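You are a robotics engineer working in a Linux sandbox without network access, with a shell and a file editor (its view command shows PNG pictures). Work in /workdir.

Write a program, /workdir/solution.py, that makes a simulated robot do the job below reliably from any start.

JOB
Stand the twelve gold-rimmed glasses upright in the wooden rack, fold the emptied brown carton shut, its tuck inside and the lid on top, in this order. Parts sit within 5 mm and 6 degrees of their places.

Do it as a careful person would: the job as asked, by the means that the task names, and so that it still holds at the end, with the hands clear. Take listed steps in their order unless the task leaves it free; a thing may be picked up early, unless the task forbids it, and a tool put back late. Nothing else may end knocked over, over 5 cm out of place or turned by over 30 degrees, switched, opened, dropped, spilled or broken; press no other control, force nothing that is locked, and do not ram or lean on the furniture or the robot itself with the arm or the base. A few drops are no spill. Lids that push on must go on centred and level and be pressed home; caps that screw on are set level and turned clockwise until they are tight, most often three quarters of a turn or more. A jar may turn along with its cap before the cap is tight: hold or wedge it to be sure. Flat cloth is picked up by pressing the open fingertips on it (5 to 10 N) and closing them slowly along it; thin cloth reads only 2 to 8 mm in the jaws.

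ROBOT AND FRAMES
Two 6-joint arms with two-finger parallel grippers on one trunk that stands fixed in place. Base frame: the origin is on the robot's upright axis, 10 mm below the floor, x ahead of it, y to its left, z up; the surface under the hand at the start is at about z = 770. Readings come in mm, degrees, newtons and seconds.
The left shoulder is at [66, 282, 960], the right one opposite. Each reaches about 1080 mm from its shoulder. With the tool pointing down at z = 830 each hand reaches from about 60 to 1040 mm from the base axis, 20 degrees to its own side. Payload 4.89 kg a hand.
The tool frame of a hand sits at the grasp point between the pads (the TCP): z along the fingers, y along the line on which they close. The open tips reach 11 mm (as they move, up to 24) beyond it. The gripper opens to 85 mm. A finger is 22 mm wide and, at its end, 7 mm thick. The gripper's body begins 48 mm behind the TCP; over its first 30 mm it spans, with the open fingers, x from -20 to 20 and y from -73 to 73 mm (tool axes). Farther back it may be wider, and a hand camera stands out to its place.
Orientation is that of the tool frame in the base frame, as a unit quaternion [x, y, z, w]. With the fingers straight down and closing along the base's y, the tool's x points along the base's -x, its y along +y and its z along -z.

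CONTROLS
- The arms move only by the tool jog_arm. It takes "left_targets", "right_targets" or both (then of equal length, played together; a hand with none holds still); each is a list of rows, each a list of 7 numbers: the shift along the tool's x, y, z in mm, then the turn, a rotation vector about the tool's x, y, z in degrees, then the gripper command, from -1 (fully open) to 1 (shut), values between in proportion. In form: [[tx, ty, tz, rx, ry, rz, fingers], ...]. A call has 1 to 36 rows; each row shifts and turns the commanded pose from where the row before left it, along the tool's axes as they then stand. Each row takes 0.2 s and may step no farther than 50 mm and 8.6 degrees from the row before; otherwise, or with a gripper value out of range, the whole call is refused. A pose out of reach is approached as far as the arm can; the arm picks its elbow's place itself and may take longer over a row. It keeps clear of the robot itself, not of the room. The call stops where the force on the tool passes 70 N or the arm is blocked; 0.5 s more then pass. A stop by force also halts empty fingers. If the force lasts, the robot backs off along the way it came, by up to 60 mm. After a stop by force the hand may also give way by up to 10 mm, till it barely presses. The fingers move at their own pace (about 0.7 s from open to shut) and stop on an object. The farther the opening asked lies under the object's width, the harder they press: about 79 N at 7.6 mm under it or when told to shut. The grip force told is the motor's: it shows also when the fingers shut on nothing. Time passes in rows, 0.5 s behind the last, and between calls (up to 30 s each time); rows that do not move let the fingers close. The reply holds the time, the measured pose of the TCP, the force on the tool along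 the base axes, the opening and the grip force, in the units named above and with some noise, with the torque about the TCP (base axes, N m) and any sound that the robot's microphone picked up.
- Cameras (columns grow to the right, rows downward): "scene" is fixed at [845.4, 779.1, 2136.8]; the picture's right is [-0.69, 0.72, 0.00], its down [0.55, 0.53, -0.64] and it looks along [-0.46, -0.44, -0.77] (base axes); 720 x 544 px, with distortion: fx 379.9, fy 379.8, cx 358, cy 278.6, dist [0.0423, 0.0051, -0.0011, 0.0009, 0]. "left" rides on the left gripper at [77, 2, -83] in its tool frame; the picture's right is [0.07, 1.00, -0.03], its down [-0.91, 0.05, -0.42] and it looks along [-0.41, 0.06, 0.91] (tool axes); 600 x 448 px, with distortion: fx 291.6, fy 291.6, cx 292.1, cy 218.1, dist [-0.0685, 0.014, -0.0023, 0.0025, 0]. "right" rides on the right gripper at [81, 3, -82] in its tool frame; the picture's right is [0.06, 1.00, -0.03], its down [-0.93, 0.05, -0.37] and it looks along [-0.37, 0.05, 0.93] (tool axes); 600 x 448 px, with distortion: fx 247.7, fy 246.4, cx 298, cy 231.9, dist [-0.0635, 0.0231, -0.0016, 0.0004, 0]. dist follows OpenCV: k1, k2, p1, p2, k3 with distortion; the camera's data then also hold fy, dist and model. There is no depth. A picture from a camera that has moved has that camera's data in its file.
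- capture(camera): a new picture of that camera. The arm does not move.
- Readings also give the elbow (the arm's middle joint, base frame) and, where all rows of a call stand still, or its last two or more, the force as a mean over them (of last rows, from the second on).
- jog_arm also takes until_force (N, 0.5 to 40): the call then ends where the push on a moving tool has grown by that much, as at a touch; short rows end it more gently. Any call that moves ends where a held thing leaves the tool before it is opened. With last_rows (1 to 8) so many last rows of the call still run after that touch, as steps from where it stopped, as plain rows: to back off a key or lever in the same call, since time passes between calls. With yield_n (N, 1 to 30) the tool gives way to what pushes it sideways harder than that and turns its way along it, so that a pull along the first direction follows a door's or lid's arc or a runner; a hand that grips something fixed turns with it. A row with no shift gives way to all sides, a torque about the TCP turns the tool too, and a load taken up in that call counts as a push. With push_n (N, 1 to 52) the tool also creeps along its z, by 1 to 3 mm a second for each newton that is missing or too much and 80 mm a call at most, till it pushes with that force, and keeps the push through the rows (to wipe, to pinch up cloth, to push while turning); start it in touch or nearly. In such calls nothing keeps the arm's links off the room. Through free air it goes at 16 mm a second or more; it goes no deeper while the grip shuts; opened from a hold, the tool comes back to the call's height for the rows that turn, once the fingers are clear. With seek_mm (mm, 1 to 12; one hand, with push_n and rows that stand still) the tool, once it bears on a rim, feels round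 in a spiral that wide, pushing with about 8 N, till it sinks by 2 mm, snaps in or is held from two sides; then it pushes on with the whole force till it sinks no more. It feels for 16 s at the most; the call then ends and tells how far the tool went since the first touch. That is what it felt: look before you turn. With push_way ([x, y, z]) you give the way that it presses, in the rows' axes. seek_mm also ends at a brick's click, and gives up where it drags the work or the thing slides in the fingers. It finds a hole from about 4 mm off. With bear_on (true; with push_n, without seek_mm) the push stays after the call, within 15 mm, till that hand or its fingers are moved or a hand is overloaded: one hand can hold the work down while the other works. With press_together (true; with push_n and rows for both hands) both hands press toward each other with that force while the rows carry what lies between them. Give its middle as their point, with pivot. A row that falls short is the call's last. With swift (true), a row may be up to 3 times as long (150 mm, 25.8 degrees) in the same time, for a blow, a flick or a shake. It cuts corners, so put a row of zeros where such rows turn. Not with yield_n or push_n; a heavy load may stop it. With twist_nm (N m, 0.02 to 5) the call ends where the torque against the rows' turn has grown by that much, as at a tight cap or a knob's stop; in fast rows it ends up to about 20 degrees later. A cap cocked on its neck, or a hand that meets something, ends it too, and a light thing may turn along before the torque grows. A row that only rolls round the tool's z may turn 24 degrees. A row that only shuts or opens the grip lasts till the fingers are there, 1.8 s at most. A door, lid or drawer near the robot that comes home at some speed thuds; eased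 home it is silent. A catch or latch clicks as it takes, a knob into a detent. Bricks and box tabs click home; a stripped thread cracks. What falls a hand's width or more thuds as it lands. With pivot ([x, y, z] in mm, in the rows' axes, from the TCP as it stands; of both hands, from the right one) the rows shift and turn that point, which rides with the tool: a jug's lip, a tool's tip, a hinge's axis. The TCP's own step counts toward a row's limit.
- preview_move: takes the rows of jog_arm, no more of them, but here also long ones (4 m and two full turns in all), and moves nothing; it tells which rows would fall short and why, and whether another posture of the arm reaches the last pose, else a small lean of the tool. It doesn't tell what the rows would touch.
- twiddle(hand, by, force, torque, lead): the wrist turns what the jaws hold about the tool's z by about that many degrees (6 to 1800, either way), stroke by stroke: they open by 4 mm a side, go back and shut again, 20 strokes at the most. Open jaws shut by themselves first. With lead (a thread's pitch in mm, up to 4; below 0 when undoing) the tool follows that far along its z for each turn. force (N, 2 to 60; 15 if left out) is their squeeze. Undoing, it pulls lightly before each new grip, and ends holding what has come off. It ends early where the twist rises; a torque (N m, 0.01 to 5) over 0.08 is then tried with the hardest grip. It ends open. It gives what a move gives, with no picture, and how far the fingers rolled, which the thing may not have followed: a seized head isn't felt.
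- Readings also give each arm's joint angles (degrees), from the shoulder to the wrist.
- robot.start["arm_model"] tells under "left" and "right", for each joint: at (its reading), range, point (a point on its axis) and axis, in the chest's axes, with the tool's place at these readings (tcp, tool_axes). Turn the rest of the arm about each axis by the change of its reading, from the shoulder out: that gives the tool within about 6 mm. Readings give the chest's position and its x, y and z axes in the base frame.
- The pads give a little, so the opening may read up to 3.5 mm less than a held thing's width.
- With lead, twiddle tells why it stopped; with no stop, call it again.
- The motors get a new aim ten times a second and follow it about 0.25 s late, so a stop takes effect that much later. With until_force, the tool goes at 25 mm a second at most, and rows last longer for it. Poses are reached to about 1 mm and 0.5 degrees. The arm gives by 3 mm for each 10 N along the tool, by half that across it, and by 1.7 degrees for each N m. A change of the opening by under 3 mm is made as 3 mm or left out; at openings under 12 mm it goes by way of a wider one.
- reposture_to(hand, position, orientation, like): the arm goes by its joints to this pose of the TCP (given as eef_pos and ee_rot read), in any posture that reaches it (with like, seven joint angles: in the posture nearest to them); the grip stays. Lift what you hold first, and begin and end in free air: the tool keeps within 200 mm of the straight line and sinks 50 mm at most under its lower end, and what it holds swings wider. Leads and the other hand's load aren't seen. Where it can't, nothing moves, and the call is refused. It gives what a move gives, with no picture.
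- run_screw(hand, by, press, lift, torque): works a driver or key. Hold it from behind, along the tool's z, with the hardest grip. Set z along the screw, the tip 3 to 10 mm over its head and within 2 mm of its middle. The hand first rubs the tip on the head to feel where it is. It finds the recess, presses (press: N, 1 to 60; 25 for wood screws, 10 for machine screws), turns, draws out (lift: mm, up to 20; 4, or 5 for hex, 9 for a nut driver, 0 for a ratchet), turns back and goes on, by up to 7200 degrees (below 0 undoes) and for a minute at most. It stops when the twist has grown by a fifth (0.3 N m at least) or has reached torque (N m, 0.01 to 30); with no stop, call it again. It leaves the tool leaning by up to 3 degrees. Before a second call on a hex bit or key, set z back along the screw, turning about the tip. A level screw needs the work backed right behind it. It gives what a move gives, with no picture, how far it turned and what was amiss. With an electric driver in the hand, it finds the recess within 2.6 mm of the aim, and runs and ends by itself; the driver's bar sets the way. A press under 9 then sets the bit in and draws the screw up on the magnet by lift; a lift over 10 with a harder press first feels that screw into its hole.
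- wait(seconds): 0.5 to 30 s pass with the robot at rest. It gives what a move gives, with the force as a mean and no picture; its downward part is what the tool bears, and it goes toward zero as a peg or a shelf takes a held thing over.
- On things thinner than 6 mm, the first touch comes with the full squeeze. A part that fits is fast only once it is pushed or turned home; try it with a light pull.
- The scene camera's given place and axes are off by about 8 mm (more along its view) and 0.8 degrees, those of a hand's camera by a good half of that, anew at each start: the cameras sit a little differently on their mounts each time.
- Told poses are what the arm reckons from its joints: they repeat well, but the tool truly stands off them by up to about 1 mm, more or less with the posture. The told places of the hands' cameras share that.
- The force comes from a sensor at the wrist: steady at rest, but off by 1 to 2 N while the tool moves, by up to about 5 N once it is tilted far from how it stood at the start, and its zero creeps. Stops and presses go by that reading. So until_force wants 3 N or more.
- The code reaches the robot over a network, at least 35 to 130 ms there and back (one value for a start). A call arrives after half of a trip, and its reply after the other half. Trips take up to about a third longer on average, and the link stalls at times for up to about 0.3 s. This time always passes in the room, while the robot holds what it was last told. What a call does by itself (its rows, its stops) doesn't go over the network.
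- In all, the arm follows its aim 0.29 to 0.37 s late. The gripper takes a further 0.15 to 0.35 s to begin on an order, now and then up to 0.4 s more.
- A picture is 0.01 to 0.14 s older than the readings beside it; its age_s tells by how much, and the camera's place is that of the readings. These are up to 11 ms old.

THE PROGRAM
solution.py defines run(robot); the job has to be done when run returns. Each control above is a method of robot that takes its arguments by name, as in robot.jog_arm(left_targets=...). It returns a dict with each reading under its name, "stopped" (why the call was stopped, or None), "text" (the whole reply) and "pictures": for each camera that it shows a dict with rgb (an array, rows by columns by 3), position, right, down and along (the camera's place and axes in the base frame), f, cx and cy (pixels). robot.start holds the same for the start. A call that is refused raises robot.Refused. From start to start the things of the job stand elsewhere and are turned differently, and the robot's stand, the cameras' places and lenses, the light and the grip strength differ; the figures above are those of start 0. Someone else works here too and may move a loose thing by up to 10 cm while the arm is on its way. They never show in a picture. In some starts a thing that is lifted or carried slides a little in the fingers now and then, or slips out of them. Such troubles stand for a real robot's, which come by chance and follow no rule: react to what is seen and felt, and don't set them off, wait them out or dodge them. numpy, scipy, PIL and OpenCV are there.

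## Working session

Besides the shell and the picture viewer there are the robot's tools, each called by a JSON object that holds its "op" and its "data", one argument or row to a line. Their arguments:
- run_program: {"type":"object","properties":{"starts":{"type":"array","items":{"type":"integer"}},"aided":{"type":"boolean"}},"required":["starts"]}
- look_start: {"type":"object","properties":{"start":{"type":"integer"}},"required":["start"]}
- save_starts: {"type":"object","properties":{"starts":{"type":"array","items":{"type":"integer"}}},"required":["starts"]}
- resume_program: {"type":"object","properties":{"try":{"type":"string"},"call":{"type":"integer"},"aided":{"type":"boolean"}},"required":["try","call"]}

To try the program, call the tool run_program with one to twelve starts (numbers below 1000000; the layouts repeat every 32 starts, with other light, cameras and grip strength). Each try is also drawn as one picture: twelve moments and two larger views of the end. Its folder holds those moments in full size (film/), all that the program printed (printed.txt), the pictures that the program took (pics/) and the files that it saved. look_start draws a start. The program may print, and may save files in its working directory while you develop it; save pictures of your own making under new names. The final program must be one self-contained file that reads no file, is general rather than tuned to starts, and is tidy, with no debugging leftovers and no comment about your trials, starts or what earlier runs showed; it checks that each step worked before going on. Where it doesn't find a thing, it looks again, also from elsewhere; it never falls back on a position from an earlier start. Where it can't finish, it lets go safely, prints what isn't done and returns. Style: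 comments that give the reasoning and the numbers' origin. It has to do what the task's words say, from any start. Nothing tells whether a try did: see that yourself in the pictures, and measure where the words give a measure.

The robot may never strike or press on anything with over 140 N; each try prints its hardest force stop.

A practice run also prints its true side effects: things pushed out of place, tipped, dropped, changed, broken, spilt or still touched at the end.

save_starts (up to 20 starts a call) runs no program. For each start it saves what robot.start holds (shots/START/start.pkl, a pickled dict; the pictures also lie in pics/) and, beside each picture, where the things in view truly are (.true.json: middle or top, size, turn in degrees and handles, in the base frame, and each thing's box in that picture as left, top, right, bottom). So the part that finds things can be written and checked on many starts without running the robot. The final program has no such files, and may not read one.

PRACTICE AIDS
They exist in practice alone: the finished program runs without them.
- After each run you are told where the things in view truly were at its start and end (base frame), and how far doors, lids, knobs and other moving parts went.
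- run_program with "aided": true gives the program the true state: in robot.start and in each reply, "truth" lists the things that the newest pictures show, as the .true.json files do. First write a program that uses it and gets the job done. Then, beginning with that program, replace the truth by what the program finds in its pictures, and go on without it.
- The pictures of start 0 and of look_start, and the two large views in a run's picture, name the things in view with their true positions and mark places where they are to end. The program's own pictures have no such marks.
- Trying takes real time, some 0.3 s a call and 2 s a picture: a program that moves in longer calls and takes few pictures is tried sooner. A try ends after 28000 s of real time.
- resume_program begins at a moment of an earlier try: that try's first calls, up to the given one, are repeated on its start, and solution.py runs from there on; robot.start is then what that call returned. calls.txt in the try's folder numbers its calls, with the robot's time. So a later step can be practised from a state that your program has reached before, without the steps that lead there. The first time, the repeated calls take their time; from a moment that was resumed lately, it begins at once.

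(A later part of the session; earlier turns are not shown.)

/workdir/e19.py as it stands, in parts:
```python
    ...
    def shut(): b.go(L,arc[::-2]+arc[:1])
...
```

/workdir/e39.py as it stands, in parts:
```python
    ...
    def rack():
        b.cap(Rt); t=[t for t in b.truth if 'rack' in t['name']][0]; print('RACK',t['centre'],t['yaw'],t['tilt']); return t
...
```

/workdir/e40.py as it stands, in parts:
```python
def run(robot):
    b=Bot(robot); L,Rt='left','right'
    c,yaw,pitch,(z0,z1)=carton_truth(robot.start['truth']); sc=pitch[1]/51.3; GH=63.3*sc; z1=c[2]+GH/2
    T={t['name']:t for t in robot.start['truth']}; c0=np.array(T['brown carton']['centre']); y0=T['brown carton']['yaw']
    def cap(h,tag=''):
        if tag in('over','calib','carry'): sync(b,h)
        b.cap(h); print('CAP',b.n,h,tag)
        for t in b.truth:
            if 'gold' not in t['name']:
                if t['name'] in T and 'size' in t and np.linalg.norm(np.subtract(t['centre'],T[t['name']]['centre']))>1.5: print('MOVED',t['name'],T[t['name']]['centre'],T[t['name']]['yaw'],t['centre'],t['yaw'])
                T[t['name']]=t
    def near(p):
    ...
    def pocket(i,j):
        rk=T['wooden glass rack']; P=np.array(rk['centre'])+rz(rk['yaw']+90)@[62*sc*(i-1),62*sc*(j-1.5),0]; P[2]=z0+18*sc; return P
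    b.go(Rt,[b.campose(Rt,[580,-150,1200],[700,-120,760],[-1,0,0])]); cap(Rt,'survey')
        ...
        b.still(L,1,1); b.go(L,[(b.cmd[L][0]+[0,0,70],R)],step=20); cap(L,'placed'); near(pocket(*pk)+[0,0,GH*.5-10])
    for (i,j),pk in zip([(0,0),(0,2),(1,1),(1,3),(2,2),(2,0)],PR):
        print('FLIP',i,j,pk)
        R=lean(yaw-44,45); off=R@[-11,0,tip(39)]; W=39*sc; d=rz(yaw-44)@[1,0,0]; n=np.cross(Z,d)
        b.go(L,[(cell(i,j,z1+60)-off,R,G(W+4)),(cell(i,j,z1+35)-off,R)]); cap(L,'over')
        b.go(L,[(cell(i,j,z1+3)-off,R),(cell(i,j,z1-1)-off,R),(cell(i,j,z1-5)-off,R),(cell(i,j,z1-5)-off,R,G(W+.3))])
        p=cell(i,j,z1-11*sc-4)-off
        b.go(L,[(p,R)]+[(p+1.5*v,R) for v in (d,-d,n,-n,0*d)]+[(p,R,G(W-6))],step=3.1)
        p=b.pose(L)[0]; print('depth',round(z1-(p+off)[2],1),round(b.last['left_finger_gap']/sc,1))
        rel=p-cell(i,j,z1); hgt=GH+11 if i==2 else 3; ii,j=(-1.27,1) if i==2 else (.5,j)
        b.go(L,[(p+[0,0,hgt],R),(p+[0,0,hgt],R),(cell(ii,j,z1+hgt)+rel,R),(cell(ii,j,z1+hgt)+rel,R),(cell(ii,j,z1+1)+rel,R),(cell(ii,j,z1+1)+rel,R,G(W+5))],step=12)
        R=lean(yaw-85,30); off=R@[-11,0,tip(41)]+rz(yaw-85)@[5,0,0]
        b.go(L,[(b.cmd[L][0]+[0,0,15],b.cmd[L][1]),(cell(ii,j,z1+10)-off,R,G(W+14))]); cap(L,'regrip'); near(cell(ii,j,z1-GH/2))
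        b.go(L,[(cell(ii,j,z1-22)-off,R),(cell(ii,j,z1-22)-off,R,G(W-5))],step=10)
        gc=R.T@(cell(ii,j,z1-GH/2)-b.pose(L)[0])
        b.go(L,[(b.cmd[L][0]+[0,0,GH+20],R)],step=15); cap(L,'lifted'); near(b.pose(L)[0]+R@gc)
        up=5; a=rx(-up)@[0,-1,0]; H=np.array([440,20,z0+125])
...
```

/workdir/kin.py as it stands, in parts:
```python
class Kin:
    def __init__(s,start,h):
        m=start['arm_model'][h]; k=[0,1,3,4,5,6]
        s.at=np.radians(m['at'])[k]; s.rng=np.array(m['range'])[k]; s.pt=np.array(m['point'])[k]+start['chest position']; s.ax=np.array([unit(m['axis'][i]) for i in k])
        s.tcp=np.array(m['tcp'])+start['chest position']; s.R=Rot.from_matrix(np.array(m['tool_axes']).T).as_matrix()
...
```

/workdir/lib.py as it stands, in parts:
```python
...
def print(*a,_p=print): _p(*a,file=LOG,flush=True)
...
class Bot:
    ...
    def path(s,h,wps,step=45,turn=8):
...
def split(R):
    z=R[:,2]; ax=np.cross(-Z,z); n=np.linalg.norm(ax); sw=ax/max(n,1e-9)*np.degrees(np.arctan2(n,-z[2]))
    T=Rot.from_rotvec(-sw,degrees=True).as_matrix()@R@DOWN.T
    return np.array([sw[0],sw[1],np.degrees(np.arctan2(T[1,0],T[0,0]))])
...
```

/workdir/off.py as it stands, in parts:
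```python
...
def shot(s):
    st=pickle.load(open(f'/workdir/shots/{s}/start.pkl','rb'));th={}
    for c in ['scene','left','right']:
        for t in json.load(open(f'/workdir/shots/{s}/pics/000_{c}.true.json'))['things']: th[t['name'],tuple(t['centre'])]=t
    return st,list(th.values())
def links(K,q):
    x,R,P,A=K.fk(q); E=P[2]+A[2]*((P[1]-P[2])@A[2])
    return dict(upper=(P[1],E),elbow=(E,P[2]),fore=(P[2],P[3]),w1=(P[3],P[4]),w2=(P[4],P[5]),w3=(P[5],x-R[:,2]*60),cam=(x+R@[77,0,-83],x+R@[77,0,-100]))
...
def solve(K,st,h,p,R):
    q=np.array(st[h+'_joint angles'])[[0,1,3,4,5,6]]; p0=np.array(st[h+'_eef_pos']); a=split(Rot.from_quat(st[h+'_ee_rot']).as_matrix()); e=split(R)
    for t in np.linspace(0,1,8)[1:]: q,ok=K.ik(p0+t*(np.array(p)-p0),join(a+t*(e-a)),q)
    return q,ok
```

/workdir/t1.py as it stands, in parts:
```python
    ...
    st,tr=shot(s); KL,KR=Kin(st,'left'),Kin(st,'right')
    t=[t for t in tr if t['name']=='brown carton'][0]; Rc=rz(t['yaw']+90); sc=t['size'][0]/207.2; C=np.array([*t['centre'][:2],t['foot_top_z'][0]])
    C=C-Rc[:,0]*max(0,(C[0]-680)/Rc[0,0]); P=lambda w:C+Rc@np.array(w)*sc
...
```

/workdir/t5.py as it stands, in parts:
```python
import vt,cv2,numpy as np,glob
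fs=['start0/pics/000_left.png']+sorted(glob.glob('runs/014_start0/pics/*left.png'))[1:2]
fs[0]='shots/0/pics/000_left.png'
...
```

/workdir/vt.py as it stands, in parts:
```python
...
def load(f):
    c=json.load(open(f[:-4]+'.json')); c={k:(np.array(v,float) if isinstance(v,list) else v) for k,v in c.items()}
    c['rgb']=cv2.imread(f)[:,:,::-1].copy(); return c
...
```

```bash
cd /workdir && mkdir -p src && cat > src/a_head.py <<'E'
"""Racks twelve shot glasses from their carton, then folds the carton shut."""
import cv2
import numpy as np
from scipy.optimize import least_squares
from scipy.spatial.transform import Rotation

LEFT, RIGHT = "left", "right"
X, Y, Z = np.eye(3)


def unit(v):
    v = np.asarray(v, float)
    return v / np.linalg.norm(v, axis=-1, keepdims=True)


def turn(vector):
    return Rotation.from_rotvec(vector, degrees=True).as_matrix()


def rx(a):
    return turn(a * X)


def ry(a):
    return turn(a * Y)


def rz(a):
    return turn(a * Z)


def tip(gap):
    """How far the fingertips reach past the TCP: 11 mm open, 24 mm shut, on 57.5 mm links."""
    return np.sqrt(57.5**2 - (gap / 2 - 5.5) ** 2) - 33


def around(count):
    a = np.linspace(0, 2 * np.pi, count, endpoint=False)
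    return np.column_stack([np.cos(a), np.sin(a), 0 * a])
E
cat > src/c_vision.py <<'E'
class View:
    def __init__(self, picture, mount, tool=None, gap=0.0):
        self.picture, self.mount, self.tool, self.gap = picture, mount, tool, gap
        self.rgb = picture["rgb"].astype(np.float32)
        self.pale = np.log(self.rgb @ np.float32([0, 0.4, 0.6]) + 10)

    def frame(self):
        told = np.column_stack([self.picture[k] for k in ("right", "down", "along")])
        return self.picture["position"] + told @ self.mount[:3], told @ turn(self.mount[3:])

    def project(self, points):
        eye, axes = self.frame()
        lens = self.picture
        d = (points - eye) @ axes
        x, y = np.moveaxis(np.clip(d[..., :2] / np.maximum(d[..., 2:], 1), -1.6, 1.6), -1, 0)
        k1, k2, p1, p2, k3 = lens["dist"]
        r = x * x + y * y
        radial = 1 + r * (k1 + r * (k2 + r * k3))
        return np.stack([lens["f"] * (x * radial + 2 * p1 * x * y + p2 * (r + 2 * x * x)) + lens["cx"],
                         lens["fy"] * (y * radial + 2 * p2 * x * y + p1 * (r + 2 * y * y)) + lens["cy"]], -1)

    def sample(self, image, points):
        at = self.project(points).astype(np.float32).reshape(len(points), -1, 2)
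        values = cv2.remap(image, at, None, cv2.INTER_LINEAR, borderMode=cv2.BORDER_REPLICATE)
        return values.reshape(points.shape[:-1] + image.shape[2:])

    def sees(self, points):
        at = self.project(points)
        eye, axes = self.frame()
        seen = np.all((at > 5) & (at < np.array(self.pale.shape[::-1]) - 6), -1)
        seen &= unit(points - eye) @ axes[:, 2] > 0.55
        if self.tool is not None:
            place, tool = self.tool
            a, b = (eye - place) @ tool, (points - place) @ tool
            for x in (-12, 0, 12):
                t = (a[0] - x) / np.maximum(a[0] - b[..., 0], 1e-6)
                side = np.abs(a[1] + t * (b[..., 1] - a[1])) - self.gap / 2
                back = tip(self.gap) - a[2] - t * (b[..., 2] - a[2])
                flare = 0.7 * np.maximum(back - 35, 0)
                seen &= ~((t < 1) & (back > -3) & (side > -3 - flare) & (side < 17 + flare))
        return seen


class Thing:
    def __init__(self, outline, place, yaw, size):
        self.outline, self.place, self.yaw, self.size = outline, np.array(place, float), yaw, size

    def at(self, *local):
        return self.place + self.size * rz(self.yaw) @ np.array(local, float)

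    def edges(self):
        points, normals, _ = self.outline
        return self.place + self.size * points @ rz(self.yaw).T, normals @ rz(self.yaw).T


def search(view, outline, middle, span, yaws, sizes):
    points, normals, ridge = outline
    cell = 1.6
    count = cv2.getOptimalDFTSize(int(2 * span / cell))
    steps = (np.arange(count) - count // 2) * cell
    grid = middle + steps[:, None, None] * X + steps[None, :, None] * Y + np.mean(sizes) * points[0, 2] * Z
    flat = cv2.GaussianBlur(view.sample(view.pale, grid), None, 0.8)
    gx, gy = np.gradient(flat)
    if ridge:
        (xx, xy), (_, yy) = np.gradient(gx), np.gradient(gy)
        field = (yy - xx - 2j * xy) * (xx + yy < 0)
    else:
        field = gx + 1j * gy
    field = field * view.sees(grid) / (np.abs(field) + 0.04)
    soften = np.exp(-2 * (np.pi * 0.8 * np.fft.fftfreq(count)) ** 2)
    spectrum = fft.fft2(field.astype(np.complex64)) * np.outer(soften, soften).astype(np.float32)
    best = (-np.inf, None)
    for size in sizes:
        for yaw in yaws:
            i, j = np.round(size * points @ rz(yaw).T[:, :2] / cell).astype(int).T
            pattern = np.zeros((count, count), np.complex64)
            pattern[i, j] = (normals @ rz(yaw).T @ [1, 1j, 0]) ** (2 if ridge else 1)
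            score = fft.ifft2(spectrum * fft.fft2(pattern).conj()).real
            peak = np.unravel_index(score.argmax(), score.shape)
            if score[peak] > best[0]:
                best = score[peak], Thing(outline, [*grid[peak][:2], middle[2]], yaw, size)
    return best[1]


def match(view, thing, reach):
    points, normals = thing.edges()
    ridge = thing.outline[2]
    offsets = np.arange(-reach - 4, reach + 4.01, 0.25)
    strips = (points[:, None, None] + offsets[:, None, None] * normals[:, None, None]
              + np.array([-1.5, 0, 1.5])[:, None] * np.cross(Z, normals)[:, None, None])
    profile = gaussian_filter1d(view.sample(view.pale, strips).mean(2), 3, axis=1)
    shifted = lambda mm: np.roll(profile, -int(4 * mm), 1)[:, 16:-16]
    if ridge:
        strength = shifted(0) - (shifted(-2.5) + shifted(2.5)) / 2
    else:
        profile = np.exp(profile - profile.mean(1, keepdims=True))
        strength = shifted(1) - shifted(-1)
    peak = strength.argmax(1)
    seen = view.sees(points)
    found = np.flatnonzero(seen & (strength.max(1) > 0.05) & (peak > 0) & (peak < strength.shape[1] - 1))
    hits = points[found] + offsets[16 + peak[found], None] * normals[found]
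    pixels = view.project(hits)
    across = unit(view.project(hits + np.cross(Z, normals[found])) - pixels)[:, ::-1] * [1, -1]
    return found, pixels, across, seen.sum()


def misfit(view, thing, matched):
    found, pixels, across, _ = matched
    return np.sum((view.project(thing.edges()[0][found]) - pixels) * across, 1)


def refine(view, thing):
    for reach in (4, 2, 1.5):
        matched = match(view, thing, reach)
        if len(matched[0]) < 30:
            return 0.0

        def residuals(v):
            thing.place[:2], thing.yaw = v[:2], v[2]
            return misfit(view, thing, matched)

        residuals(least_squares(residuals, [*thing.place[:2], thing.yaw], loss="cauchy", f_scale=0.7).x)
    return len(matched[0]) / matched[3]
E
cat > src/b_models.py <<'E'
from scipy import fft
from scipy.ndimage import gaussian_filter1d
def stroke(a, b, z, step=5):
    a, b = np.array([*a, z], float), np.array([*b, z], float)
    count = int(np.linalg.norm(b - a) / step)
    points = a + np.linspace(0, 1, count + 1)[1:-1, None] * (b - a)
    return points, np.tile(np.cross(Z, unit(b - a)), (len(points), 1))

def rack_outline(a=96.6,b=127.5,pu=62.5,pv=62.5,r=21.5):
    c=[(-a,-b),(a,-b),(a,b),(-a,b)]
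    parts=[stroke(c[k-1],c[k],18) for k in range(4)]
    parts+=[([pu*(i-1),pv*(j-1.5),18]+r*around(20),around(20)) for i in range(3) for j in range(4)]
    return (*map(np.vstack,zip(*parts)),False)

def carton_outline(f=-79,bk=79,d=26,pv=51.3,h=65.3):
    parts=[stroke((-79,pv*k),(79,pv*k),h) for k in range(-2,3)]
    for u,js in ((f,(0,2,3)),(d,(0,1,2,3)),(bk,(0,1,3))):
        parts+=[stroke((u,51.3*(j-2)),(u,51.3*(j-1)),h) for j in js]
    return (*map(np.vstack,zip(*parts)),True)
RACK=rack_outline(); CARTON=carton_outline()
E
cat > dev.py <<'E'
import glob,pickle,time,sys,json
for f in ('a_head','b_models','c_vision'): exec(open(f'/workdir/src/{f}.py').read())
np.set_printoptions(precision=2,suppress=True,linewidth=200)
def cap(run,n,mounts=None):
    f=glob.glob(f'/workdir/runs/{run}/cap{n:03d}_*.pkl')[0]; d=pickle.load(open(f,'rb')); h=f.split('_')[-1][:-4]; l=d['last']
    tool=None if h=='scene' else (np.array(l[h+'_eef_pos']),Rotation.from_quat(l[h+'_ee_rot']).as_matrix())
    v=View(d['pic'],mounts[h] if mounts and h in mounts else np.zeros(6),tool,l.get(h+'_finger_gap',0)); v.h=h; v.truth=d['truth']; v.name=f'{run} {n}'; return v
def true_things(s):
    T={}
    for c in ['scene','left','right']:
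        for t in json.load(open(f'/workdir/shots/{s}/pics/000_{c}.true.json'))['things']: T[t['name']]=t
    c=T['brown carton']; r=T['wooden glass rack']; sc=r['size'][0]/255; z0=r['foot_top_z'][0]
    return Thing(RACK,[*r['centre'][:2],z0],r['yaw']%180-90,sc),Thing(CARTON,[*c['centre'][:2],z0],c['yaw']%180-90,sc)
def draw(v,things,rings=()):
    im=cv2.resize(v.picture['rgb'][:,:,::-1],None,fx=2,fy=2,interpolation=cv2.INTER_CUBIC)
    for t in things:
        P=t.edges()[0]; m=match(v,t,1.5); s=v.sees(P)
        for k,p in enumerate(v.project(P)): cv2.circle(im,tuple(np.round((p*2+.5)*4).astype(int)),6,(0,255,0) if k in m[0] else (0,0,255) if s[k] else (255,0,0),-1,cv2.LINE_AA,2)
    for P in rings:
        for p in v.project(P): cv2.circle(im,tuple(np.round((p*2+.5)*4).astype(int)),6,(255,255,0),-1,cv2.LINE_AA,2)
    cv2.putText(im,v.name,(5,25),0,.8,(0,255,255),2)
    return im
def sheet(ims,cols=3,s=.5,out='a'):
    ims=[cv2.resize(i,None,fx=s,fy=s,interpolation=cv2.INTER_AREA) for i in ims]
    H=max(i.shape[0] for i in ims);W=max(i.shape[1] for i in ims); rows=(len(ims)+cols-1)//cols
    M=np.zeros((H*rows,W*cols,3),np.uint8)
    for k,i in enumerate(ims): M[k//cols*H:k//cols*H+i.shape[0],k%cols*W:k%cols*W+i.shape[1]]=i
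    cv2.imwrite(f'/workdir/v/{out}.png',M)
E
cat > t8.py <<'E'
exec(open('dev.py').read())
ims=[]
for s in (5,6,7,12,16,21):
    tr=true_things(s)
    for n in (1,2):
        v=cap(f'059_start{s}',n); T=[]
        for o,t0 in zip((RACK,CARTON),tr):
            a=time.time(); t=search(v,o,np.array([730,30,762.]),400,np.arange(-45,45,2.),(.92,.95,.98,1.01,1.04,1.07,1.1)); q=refine(v,t); T.append(t)
            print(s,n,(t.place-t0.place)@rz(t0.yaw),'%.1f %.3f q %.2f t %.1f'%(t.yaw-t0.yaw,t.size/t0.size,q,time.time()-a))
        if n==2: ims.append(draw(v,T))
sheet(ims)
E
python t8.py
```

```text
5 1 [ 0.24  4.42 -7.  ] 0.2 1.004 q 0.77 t 0.8
5 1 [ 2.35  8.25 -7.  ] -0.4 1.004 q 0.96 t 0.8
5 2 [-6.44  0.61 -7.  ] 0.5 1.004 q 0.57 t 0.8
5 2 [-4.98  5.16 -7.  ] 0.2 1.004 q 0.83 t 0.8
6 1 [-1.48 -5.14 11.  ] 0.8 0.971 q 0.64 t 0.8
6 1 [ -1.17 -11.39  11.  ] -0.1 0.971 q 0.89 t 0.8
6 2 [ 2.4   8.96 11.  ] 0.6 0.971 q 0.86 t 0.8
6 2 [-0.46  0.61 11.  ] -0.3 0.999 q 0.47 t 0.8
7 1 [-6.72 -2.13  5.  ] 0.5 0.983 q 0.97 t 0.9
7 1 [-9.23 -5.05  5.  ] 0.1 0.983 q 0.98 t 0.8
7 2 [-1.09  4.08  5.  ] 0.1 0.983 q 0.79 t 0.8
7 2 [-2.73 -1.67  5.  ] -0.1 0.983 q 0.96 t 0.8
12 1 [-6.39 -2.53 -4.  ] 0.8 1.020 q 0.96 t 0.9
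12 1 [-7.84  9.25 -4.  ] 1.1 1.020 q 0.61 t 0.8
12 2 [-2.85  2.36 -4.  ] 0.0 1.020 q 0.50 t 0.9
12 2 [ 1.08  5.22 -4.  ] -0.3 1.020 q 0.87 t 0.8
16 1 [-1.91 -4.17  4.  ] -0.0 0.984 q 0.62 t 0.9
16 1 [ 1.06 -5.73  4.  ] -0.4 0.984 q 0.98 t 0.9
16 2 [-0.09  2.99  4.  ] -0.0 0.984 q 0.87 t 0.9
16 2 [-1.07 -1.34  4.  ] -0.3 0.984 q 0.98 t 0.9
21 1 [-2.52  3.8   5.  ] 0.3 1.005 q 0.96 t 0.9
21 1 [-4.22  7.18  5.  ] 0.2 1.034 q 0.57 t 1.0
21 2 [1.88 2.42 5.  ] -0.4 1.005 q 0.64 t 1.0
21 2 [3.52 0.27 5.  ] -0.2 1.005 q 0.64 t 0.9
```

View /workdir/v/a.png

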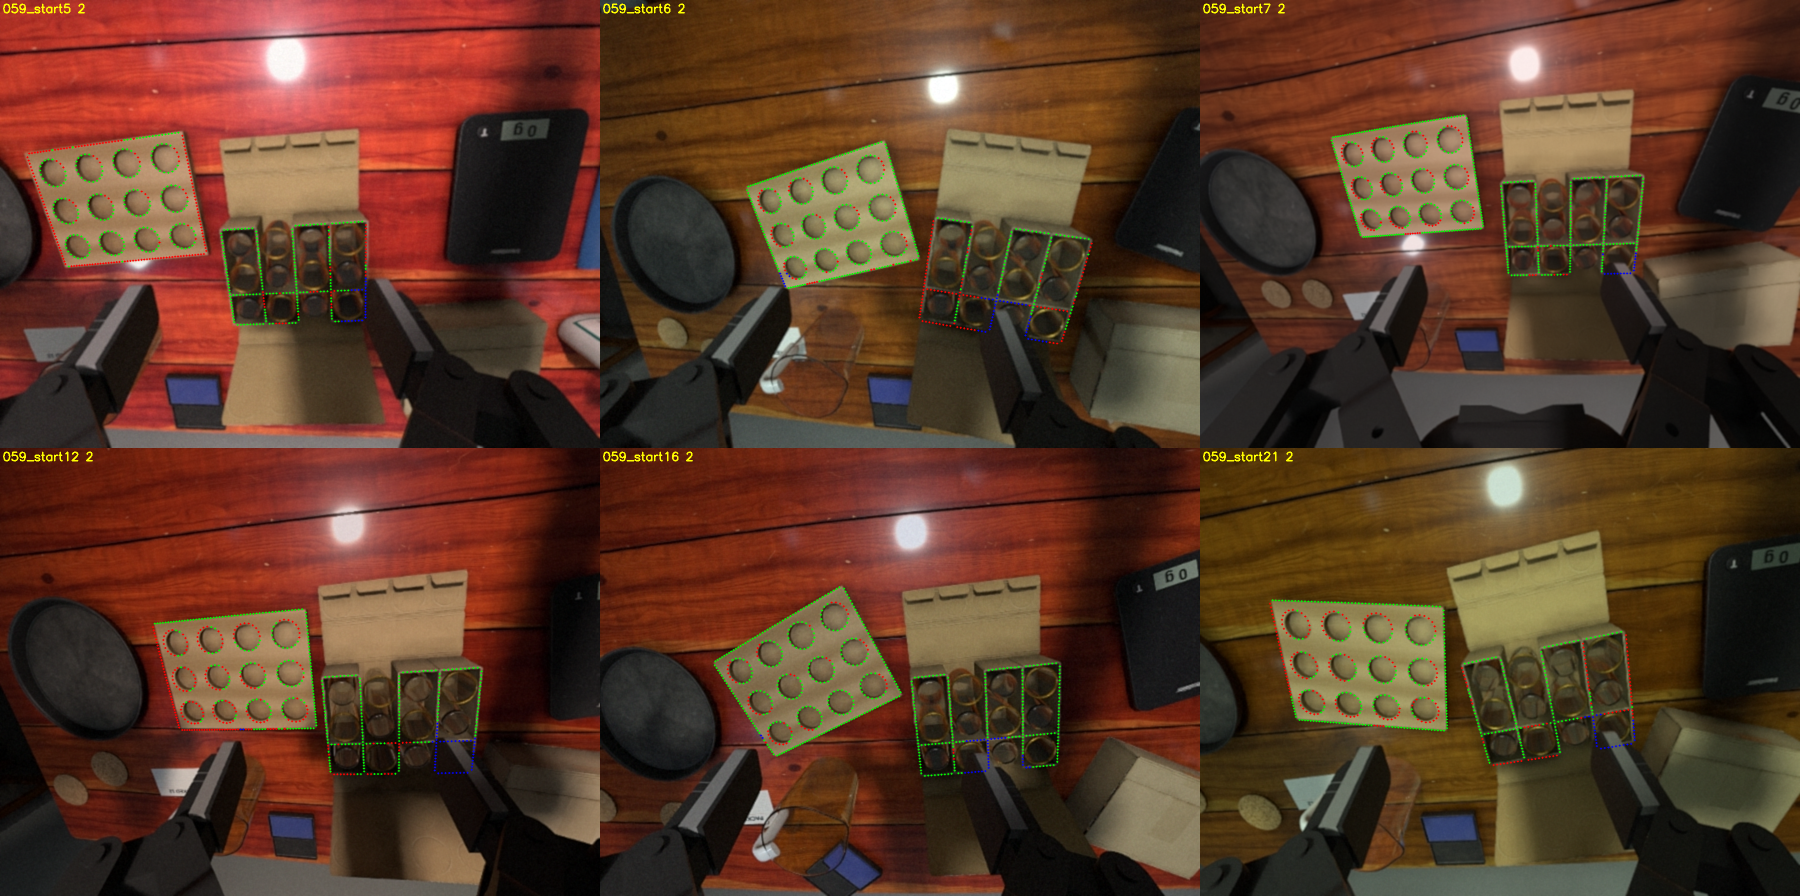

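```bash
cd /workdir && python - <<'E'
s=open('src/c_vision.py').read()
a=s.index("def refine(")
s=s[:a]+'''def refine(view, thing, sized=True):
    for reach in (4, 2.5, 1.5):
        matched = match(view, thing, reach)
        if len(matched[0]) < 30:
            return 0.0

        def residuals(v):
            thing.place[:2], thing.yaw = v[:2], v[2]
            thing.size = thing.size if sized else v[3] / 100
            return misfit(view, thing, matched)

        residuals(solve(residuals, [*thing.place[:2], thing.yaw, 100 * thing.size][:3 if sized else 4]))
    return len(matched[0]) / matched[3]


def solve(residuals, guess):
    return guess + least_squares(lambda step: residuals(guess + step), np.zeros(len(guess)), loss="cauchy", f_scale=0.7, ftol=1e-5).x


def calibrate(sightings, rack, carton, mounts):
    def residuals(v):
        rack.place[:2], rack.yaw, carton.place[:2], carton.yaw = v[:2], v[2], v[3:5], v[5]
        rack.place[2] = carton.place[2] = v[6]
        rack.size = carton.size = v[7] / 100
        mounts[LEFT][:], mounts[RIGHT][:] = v[8:14], v[14:20]
        return np.concatenate([misfit(*s) for s in sightings] + [v[8:] / np.tile([5, 5, 8, 0.6, 0.6, 0.6], 2)])

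    v = np.array([*rack.place[:2], rack.yaw, *carton.place[:2], carton.yaw, rack.place[2], 100 * rack.size, *mounts[LEFT], *mounts[RIGHT]])
    for _ in range(3):
        v = solve(residuals, v)
        error = np.median(np.abs(residuals(v)))
        sightings = [(view, thing, match(view, thing, 2)) for view, thing, _ in sightings]
    return error
'''
open('src/c_vision.py','w').write(s)
E
cat >> dev.py <<'E'
import copy
def calib(run,ns=range(1,11),verbose=False):
    M={LEFT:np.zeros(6),RIGHT:np.zeros(6)}; V=[cap(run,n,M) for n in ns]
    v0=[v for v in V if v.h==LEFT][0]; T=[]
    for o in (RACK,CARTON):
        t=search(v0,o,np.array([730,30,762.]),400,np.arange(-45,45,2.),(.92,.95,.98,1.01,1.04,1.07,1.1)); refine(v0,t,False); T.append(t)
    S=[]
    for v in V:
        for t in T:
            if v.sees(t.edges()[0]).mean()<.5: continue
            u=search(v,t.outline,t.place,200,[t.yaw],t.size*np.array([.96,.98,1,1.02,1.04])); q=refine(v,u,False)
            if verbose: print(v.name,q,u.place-t.place)
            if q>.5 and np.linalg.norm(u.place-t.place)<30: S.append((v,t,match(v,u,1.5)))
    e=calibrate(S,*T,M)
    return T,M,[(v,t,match(v,t,2)) for v,t,_ in S],e
E
cat > t9.py <<'E'
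exec(open('dev.py').read())
D={0:[],1:[]}
for s in (5,6,7,12,16,21):
    tr=true_things(s); a=time.time(); T,M,S,e=calib(f'059_start{s}')
    print(s,len(S),'err %.2f t %.1f'%(e,time.time()-a),[((t.place-t0.place)@rz(t0.yaw),round(t.yaw-t0.yaw,1)) for t,t0 in zip(T,tr)],'%.4f'%(T[0].size/tr[0].size),M)
    for v,t,m in S:
        m=match(v,t,3); P,N=t.edges(); r=misfit(v,t,m); k=np.sum((v.project((P+N)[m[0]])-v.project(P[m[0]]))*m[2],1)
        o=np.full(len(P),np.nan); o[m[0]]=-r/k; D[int(t.outline[2])].append(o)
import matplotlib; matplotlib.use('Agg'); import matplotlib.pyplot as plt
f,ax=plt.subplots(1,2,figsize=(14,8))
for k,o in enumerate((RACK,CARTON)):
    d=np.nanmedian(D[k],0); ax[k].plot(*o[0][:,:2].T,'k.',ms=2); ax[k].plot(*(o[0]+10*d[:,None]*o[1])[:,:2].T,'r.'); ax[k].set_aspect('equal')
plt.tight_layout(); plt.savefig('v/a.png',dpi=80)
E
python t9.py
```

```text
5 17 err 0.37 t 3.2 [(array([-0.18,  0.15, -0.05]), np.float64(0.5)), (array([-1.38,  0.38, -0.05]), np.float64(0.1))] 0.9974 {'left': array([-4.6 ,  3.49,  1.89, -0.46,  0.03, -0.06]), 'right': array([-4.61, -0.36,  0.73, -0.26,  0.21, -0.29])}
6 18 err 0.35 t 3.3 [(array([ 0.21, -0.45, -0.36]), np.float64(0.4)), (array([ 0.82, -0.21, -0.36]), np.float64(-0.6))] 1.0030 {'left': array([-0.1 , -1.19, -0.23,  0.15, -0.52,  0.12]), 'right': array([ 0.08, -3.72,  1.63,  0.07,  0.18,  0.34])}
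7 16 err 0.35 t 3.3 [(array([ 0.02, -0.54, -0.44]), np.float64(0.3)), (array([-1.36, -0.76, -0.44]), np.float64(0.0))] 0.9975 {'left': array([-0.09, -0.46, -2.89, -0.11, -0.03, -0.24]), 'right': array([ 1.88,  3.02,  3.01, -0.24, -0.12,  0.12])}
12 16 err 0.34 t 3.4 [(array([-0.29,  0.31, -0.43]), np.float64(0.4)), (array([-1.05, -0.91, -0.43]), np.float64(0.4))] 0.9954 {'left': array([-1.05, -1.59,  4.15, -0.47, -0.52, -0.65]), 'right': array([ 3.  ,  3.32, 10.99, -0.15,  0.17,  0.51])}
16 19 err 0.34 t 3.4 [(array([-0.55, -0.52, -0.3 ]), np.float64(0.1)), (array([-0.16,  0.35, -0.3 ]), np.float64(-0.1))] 1.0003 {'left': array([ 3.09, -2.61, -3.1 , -0.27, -0.45, -0.22]), 'right': array([-1.08, -3.86,  4.89, -0.22,  0.58, -0.07])}
21 15 err 0.32 t 3.1 [(array([-0.03, -0.81, -0.18]), np.float64(-0.1)), (array([-0.58, -0.59, -0.18]), np.float64(0.4))] 0.9990 {'left': array([-3.08, -1.53, -0.51,  0.45,  0.19, -0.48]), 'right': array([ 0.81, -3.58,  6.23, -0.33, -0.67,  0.25])}Traceback (most recent call last):
  File "/workdir/t9.py", line 9, in <module>
    import matplotlib; matplotlib.use('Agg'); import matplotlib.pyplot as plt
    ^^^^^^^^^^^^^^^^^
ModuleNotFoundError: No module named 'matplotlib'
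```

```bash
cd /workdir && python - <<'E'
s=open('t9.py').read(); a=s.index('import matplotlib')
s=s[:a].replace("    print(s,len(S)","    0 and print(s,len(S)")+'''
im=np.full((900,1400,3),255,np.uint8)
for k,o in enumerate((RACK,CARTON)):
    d=np.nan_to_num(np.nanmedian(D[k],0))
    for p,n,x in zip(o[0],o[1],d):
        f=lambda q:(int(350+700*k+3*q[0]),int(450-3*q[1])); cv2.circle(im,f(p),1,(0,0,0),-1); cv2.circle(im,f(p+10*x*n),2,(0,0,255),-1)
    if k==0:
        n=len(d)-240
        for N in (X,-X,Y,-Y): print(N,np.median(d[:n][o[1][:n]@N>.9]).round(2))
        for c in range(12): print(c,np.linalg.lstsq(np.c_[around(20)[:,:2],np.ones(20)],d[n+20*c:n+20*c+20],rcond=None)[0])
    else:
        for ax in (0,1):
            m=np.abs(o[1][:,ax])>.9
            for u in np.unique(o[0][m,ax].round(1)): q=m&(abs(o[0][:,ax]-u)<.1); print(ax,u,(u+np.median((d*o[1][:,ax])[q])).round(2))
cv2.imwrite('v/a.png',cv2.resize(im,None,fx=.7,fy=.7,interpolation=cv2.INTER_AREA))
'''
open('t10.py','w').write(s)
E
python t10.py
```

```text
[1. 0. 0.] -0.25
[-1. -0. -0.] -0.37
[0. 1. 0.] -0.5
[-0. -1. -0.] -0.25
0 [ 0.55  0.84 -0.39]
1 [ 0.55  0.3  -0.37]
2 [ 0.59 -0.25 -0.4 ]
3 [ 0.61 -0.85 -0.36]
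4 [-0.04  0.91 -0.39]
5 [-0.13  0.32 -0.39]
6 [-0.13 -0.25 -0.39]
7 [-0.1  -0.92 -0.4 ]
8 [-0.61  0.87 -0.44]
9 [-0.65  0.32 -0.43]
10 [-0.64 -0.27 -0.41]
11 [-0.62 -0.91 -0.44]
0 -79.0 -79.0
0 26.0 26.25
0 79.0 78.5
1 -102.6 -102.35
1 -51.3 -51.55
1 0.0 0.25
1 51.3 51.05
1 102.6 102.6
```

View /workdir/v/a.png

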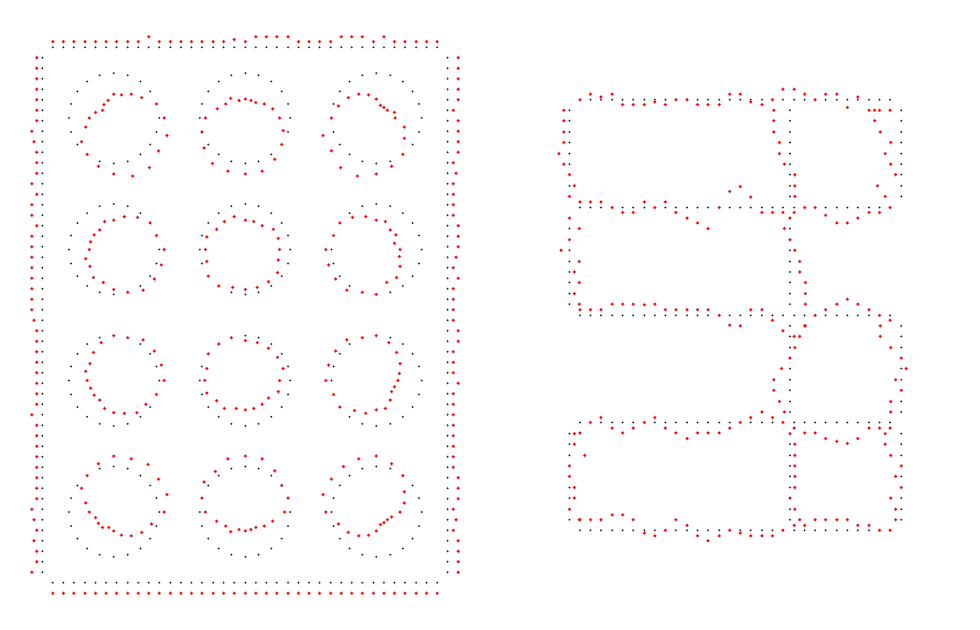

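```bash
cd /workdir && sed -i 's/pu=62.5,pv=62.5,r=21.5/pu=61.8,pv=61.8,r=21.1/; s/bk=79,/bk=78.6,/' src/b_models.py && cat >> dev.py <<'E'
def tags(run): return {int(l.split()[1]):l.split()[3] for l in open(f'/workdir/runs/{run}/log.txt') if l.startswith('CAP') and len(l.split())>3}
import os
def cal(run):
    f=f'/workdir/runs/{run}/cal.pkl'
    if not os.path.exists(f): T,M,S,e=calib(run); pickle.dump(([(t.place,t.yaw,t.size) for t in T],M,e),open(f,'wb'))
    T,M,e=pickle.load(open(f,'rb')); return [Thing(o,*t) for o,t in zip((RACK,CARTON),T)],M,e
E
cat > t11.py <<'E'
exec(open('dev.py').read())
R={}
for s in (5,6,7,12,16,21):
    run=f'059_start{s}'; T,M,e=cal(run); tr=true_things(s); print(s,'%.2f'%e,T[0].place-tr[0].place,T[0].size/tr[0].size)
    for n,g in tags(run).items():
        v=cap(run,n,M)
        for k,t in enumerate(T):
            if g not in (('survey','calib','carry','placed'),('survey','calib','over','regrip','empty'))[k]: continue
            if v.sees(t.edges()[0]).mean()<.3: continue
            u=search(v,t.outline,t.place,280,t.yaw+np.arange(-20,21,2.),[t.size]); q=refine(v,u)
            R.setdefault((k,g,v.h,n>34),[]).append([*(u.place-t.place)[:2],u.yaw-t.yaw,q,v.sees(t.edges()[0]).mean()])
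for k,r in R.items(): r=np.array(r); print(k,len(r),'rms',np.sqrt((r[:,:3]**2).mean(0)),'max',np.abs(r[:,:3]).max(0),'q',r[:,3].min().round(2),r[:,3].mean().round(2),'vis',r[:,4].min().round(2))
E
python t11.py
```

```text
5 0.23 [-0.2   0.14  0.01] 1.0000701369137932
6 0.21 [ 0.3  -0.35 -0.39] 1.0045640430888159
7 0.20 [ 0.05 -0.58 -0.44] 1.0004446166109415
12 0.21 [-0.27  0.34 -0.44] 0.9972763404232765
16 0.22 [-0.25 -0.73 -0.38] 1.0025015984344734
21 0.17 [-0.14 -0.8  -0.27] 1.0011919585492173
(0, 'survey', 'right', False) 6 rms [0.09 0.11 0.03] max [0.1  0.18 0.04] q 0.93 0.96 vis 1.0
(1, 'survey', 'right', False) 6 rms [0.2  0.17 0.06] max [0.35 0.29 0.11] q 0.89 0.97 vis 0.66
(0, 'survey', 'left', False) 6 rms [0.27 0.12 0.02] max [0.62 0.18 0.03] q 0.91 0.94 vis 0.98
(1, 'survey', 'left', False) 6 rms [0.22 0.37 0.06] max [0.37 0.73 0.12] q 0.9 0.96 vis 0.82
(0, 'calib', 'left', False) 24 rms [0.18 0.18 0.03] max [0.42 0.44 0.08] q 0.97 0.98 vis 0.48
(1, 'calib', 'left', False) 24 rms [0.2  0.16 0.07] max [0.4  0.38 0.22] q 0.87 0.96 vis 0.45
(0, 'calib', 'right', False) 24 rms [0.1  0.12 0.02] max [0.2  0.27 0.05] q 0.95 0.97 vis 0.75
(1, 'calib', 'right', False) 15 rms [0.33 0.24 0.1 ] max [0.84 0.62 0.17] q 0.9 0.97 vis 0.35
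(1, 'over', 'left', False) 36 rms [0.83 0.64 0.1 ] max [1.8  1.54 0.23] q 0.8 0.95 vis 0.51
(0, 'carry', 'left', False) 36 rms [0.38 0.65 0.03] max [0.83 1.43 0.13] q 0.75 0.84 vis 0.56
(0, 'placed', 'left', False) 36 rms [0.34 0.73 0.03] max [0.7  1.5  0.07] q 0.71 0.85 vis 0.59
(1, 'over', 'left', True) 30 rms [0.8  0.9  0.25] max [1.85 2.04 0.62] q 0.89 0.97 vis 0.46
(0, 'carry', 'right', True) 35 rms [0.49 0.33 0.04] max [0.97 0.75 0.09] q 0.48 0.56 vis 0.42
(0, 'placed', 'right', True) 35 rms [0.5  0.45 0.05] max [1.09 1.93 0.14] q 0.49 0.55 vis 0.42
(1, 'regrip', 'left', True) 25 rms [ 2.3  29.83  0.21] max [ 10.83 109.43   0.54] q 0.64 0.95 vis 0.3
(1, 'empty', 'left', True) 6 rms [0.93 1.47 0.26] max [1.4  2.46 0.39] q 0.95 0.97 vis 1.0
```

```bash
cd /workdir && cat > t12.py <<'E'
exec(open('dev.py').read())
ims=[]
for run in ('014_start0','059_start5','059_start7','059_start21'):
    for n,box in ((38,(200,170,400,330)),(46,(200,200,400,380)),(37,(330,10,600,220))):
        v=cap(run,n); x0,y0,x1,y1=box; im=cv2.resize(v.rgb[y0:y1,x0:x1],(300,260),interpolation=cv2.INTER_CUBIC).clip(0,255); l=np.log(cv2.GaussianBlur(im,None,1)+10)
        ims+=[im[:,:,::-1].astype(np.uint8),np.repeat(((l[...,1]-l[...,2])*160+30).clip(0,255).astype(np.uint8)[...,None],3,2)]
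sheet(ims,6,1)
E
python t12.py
```

```text
(no output)
```

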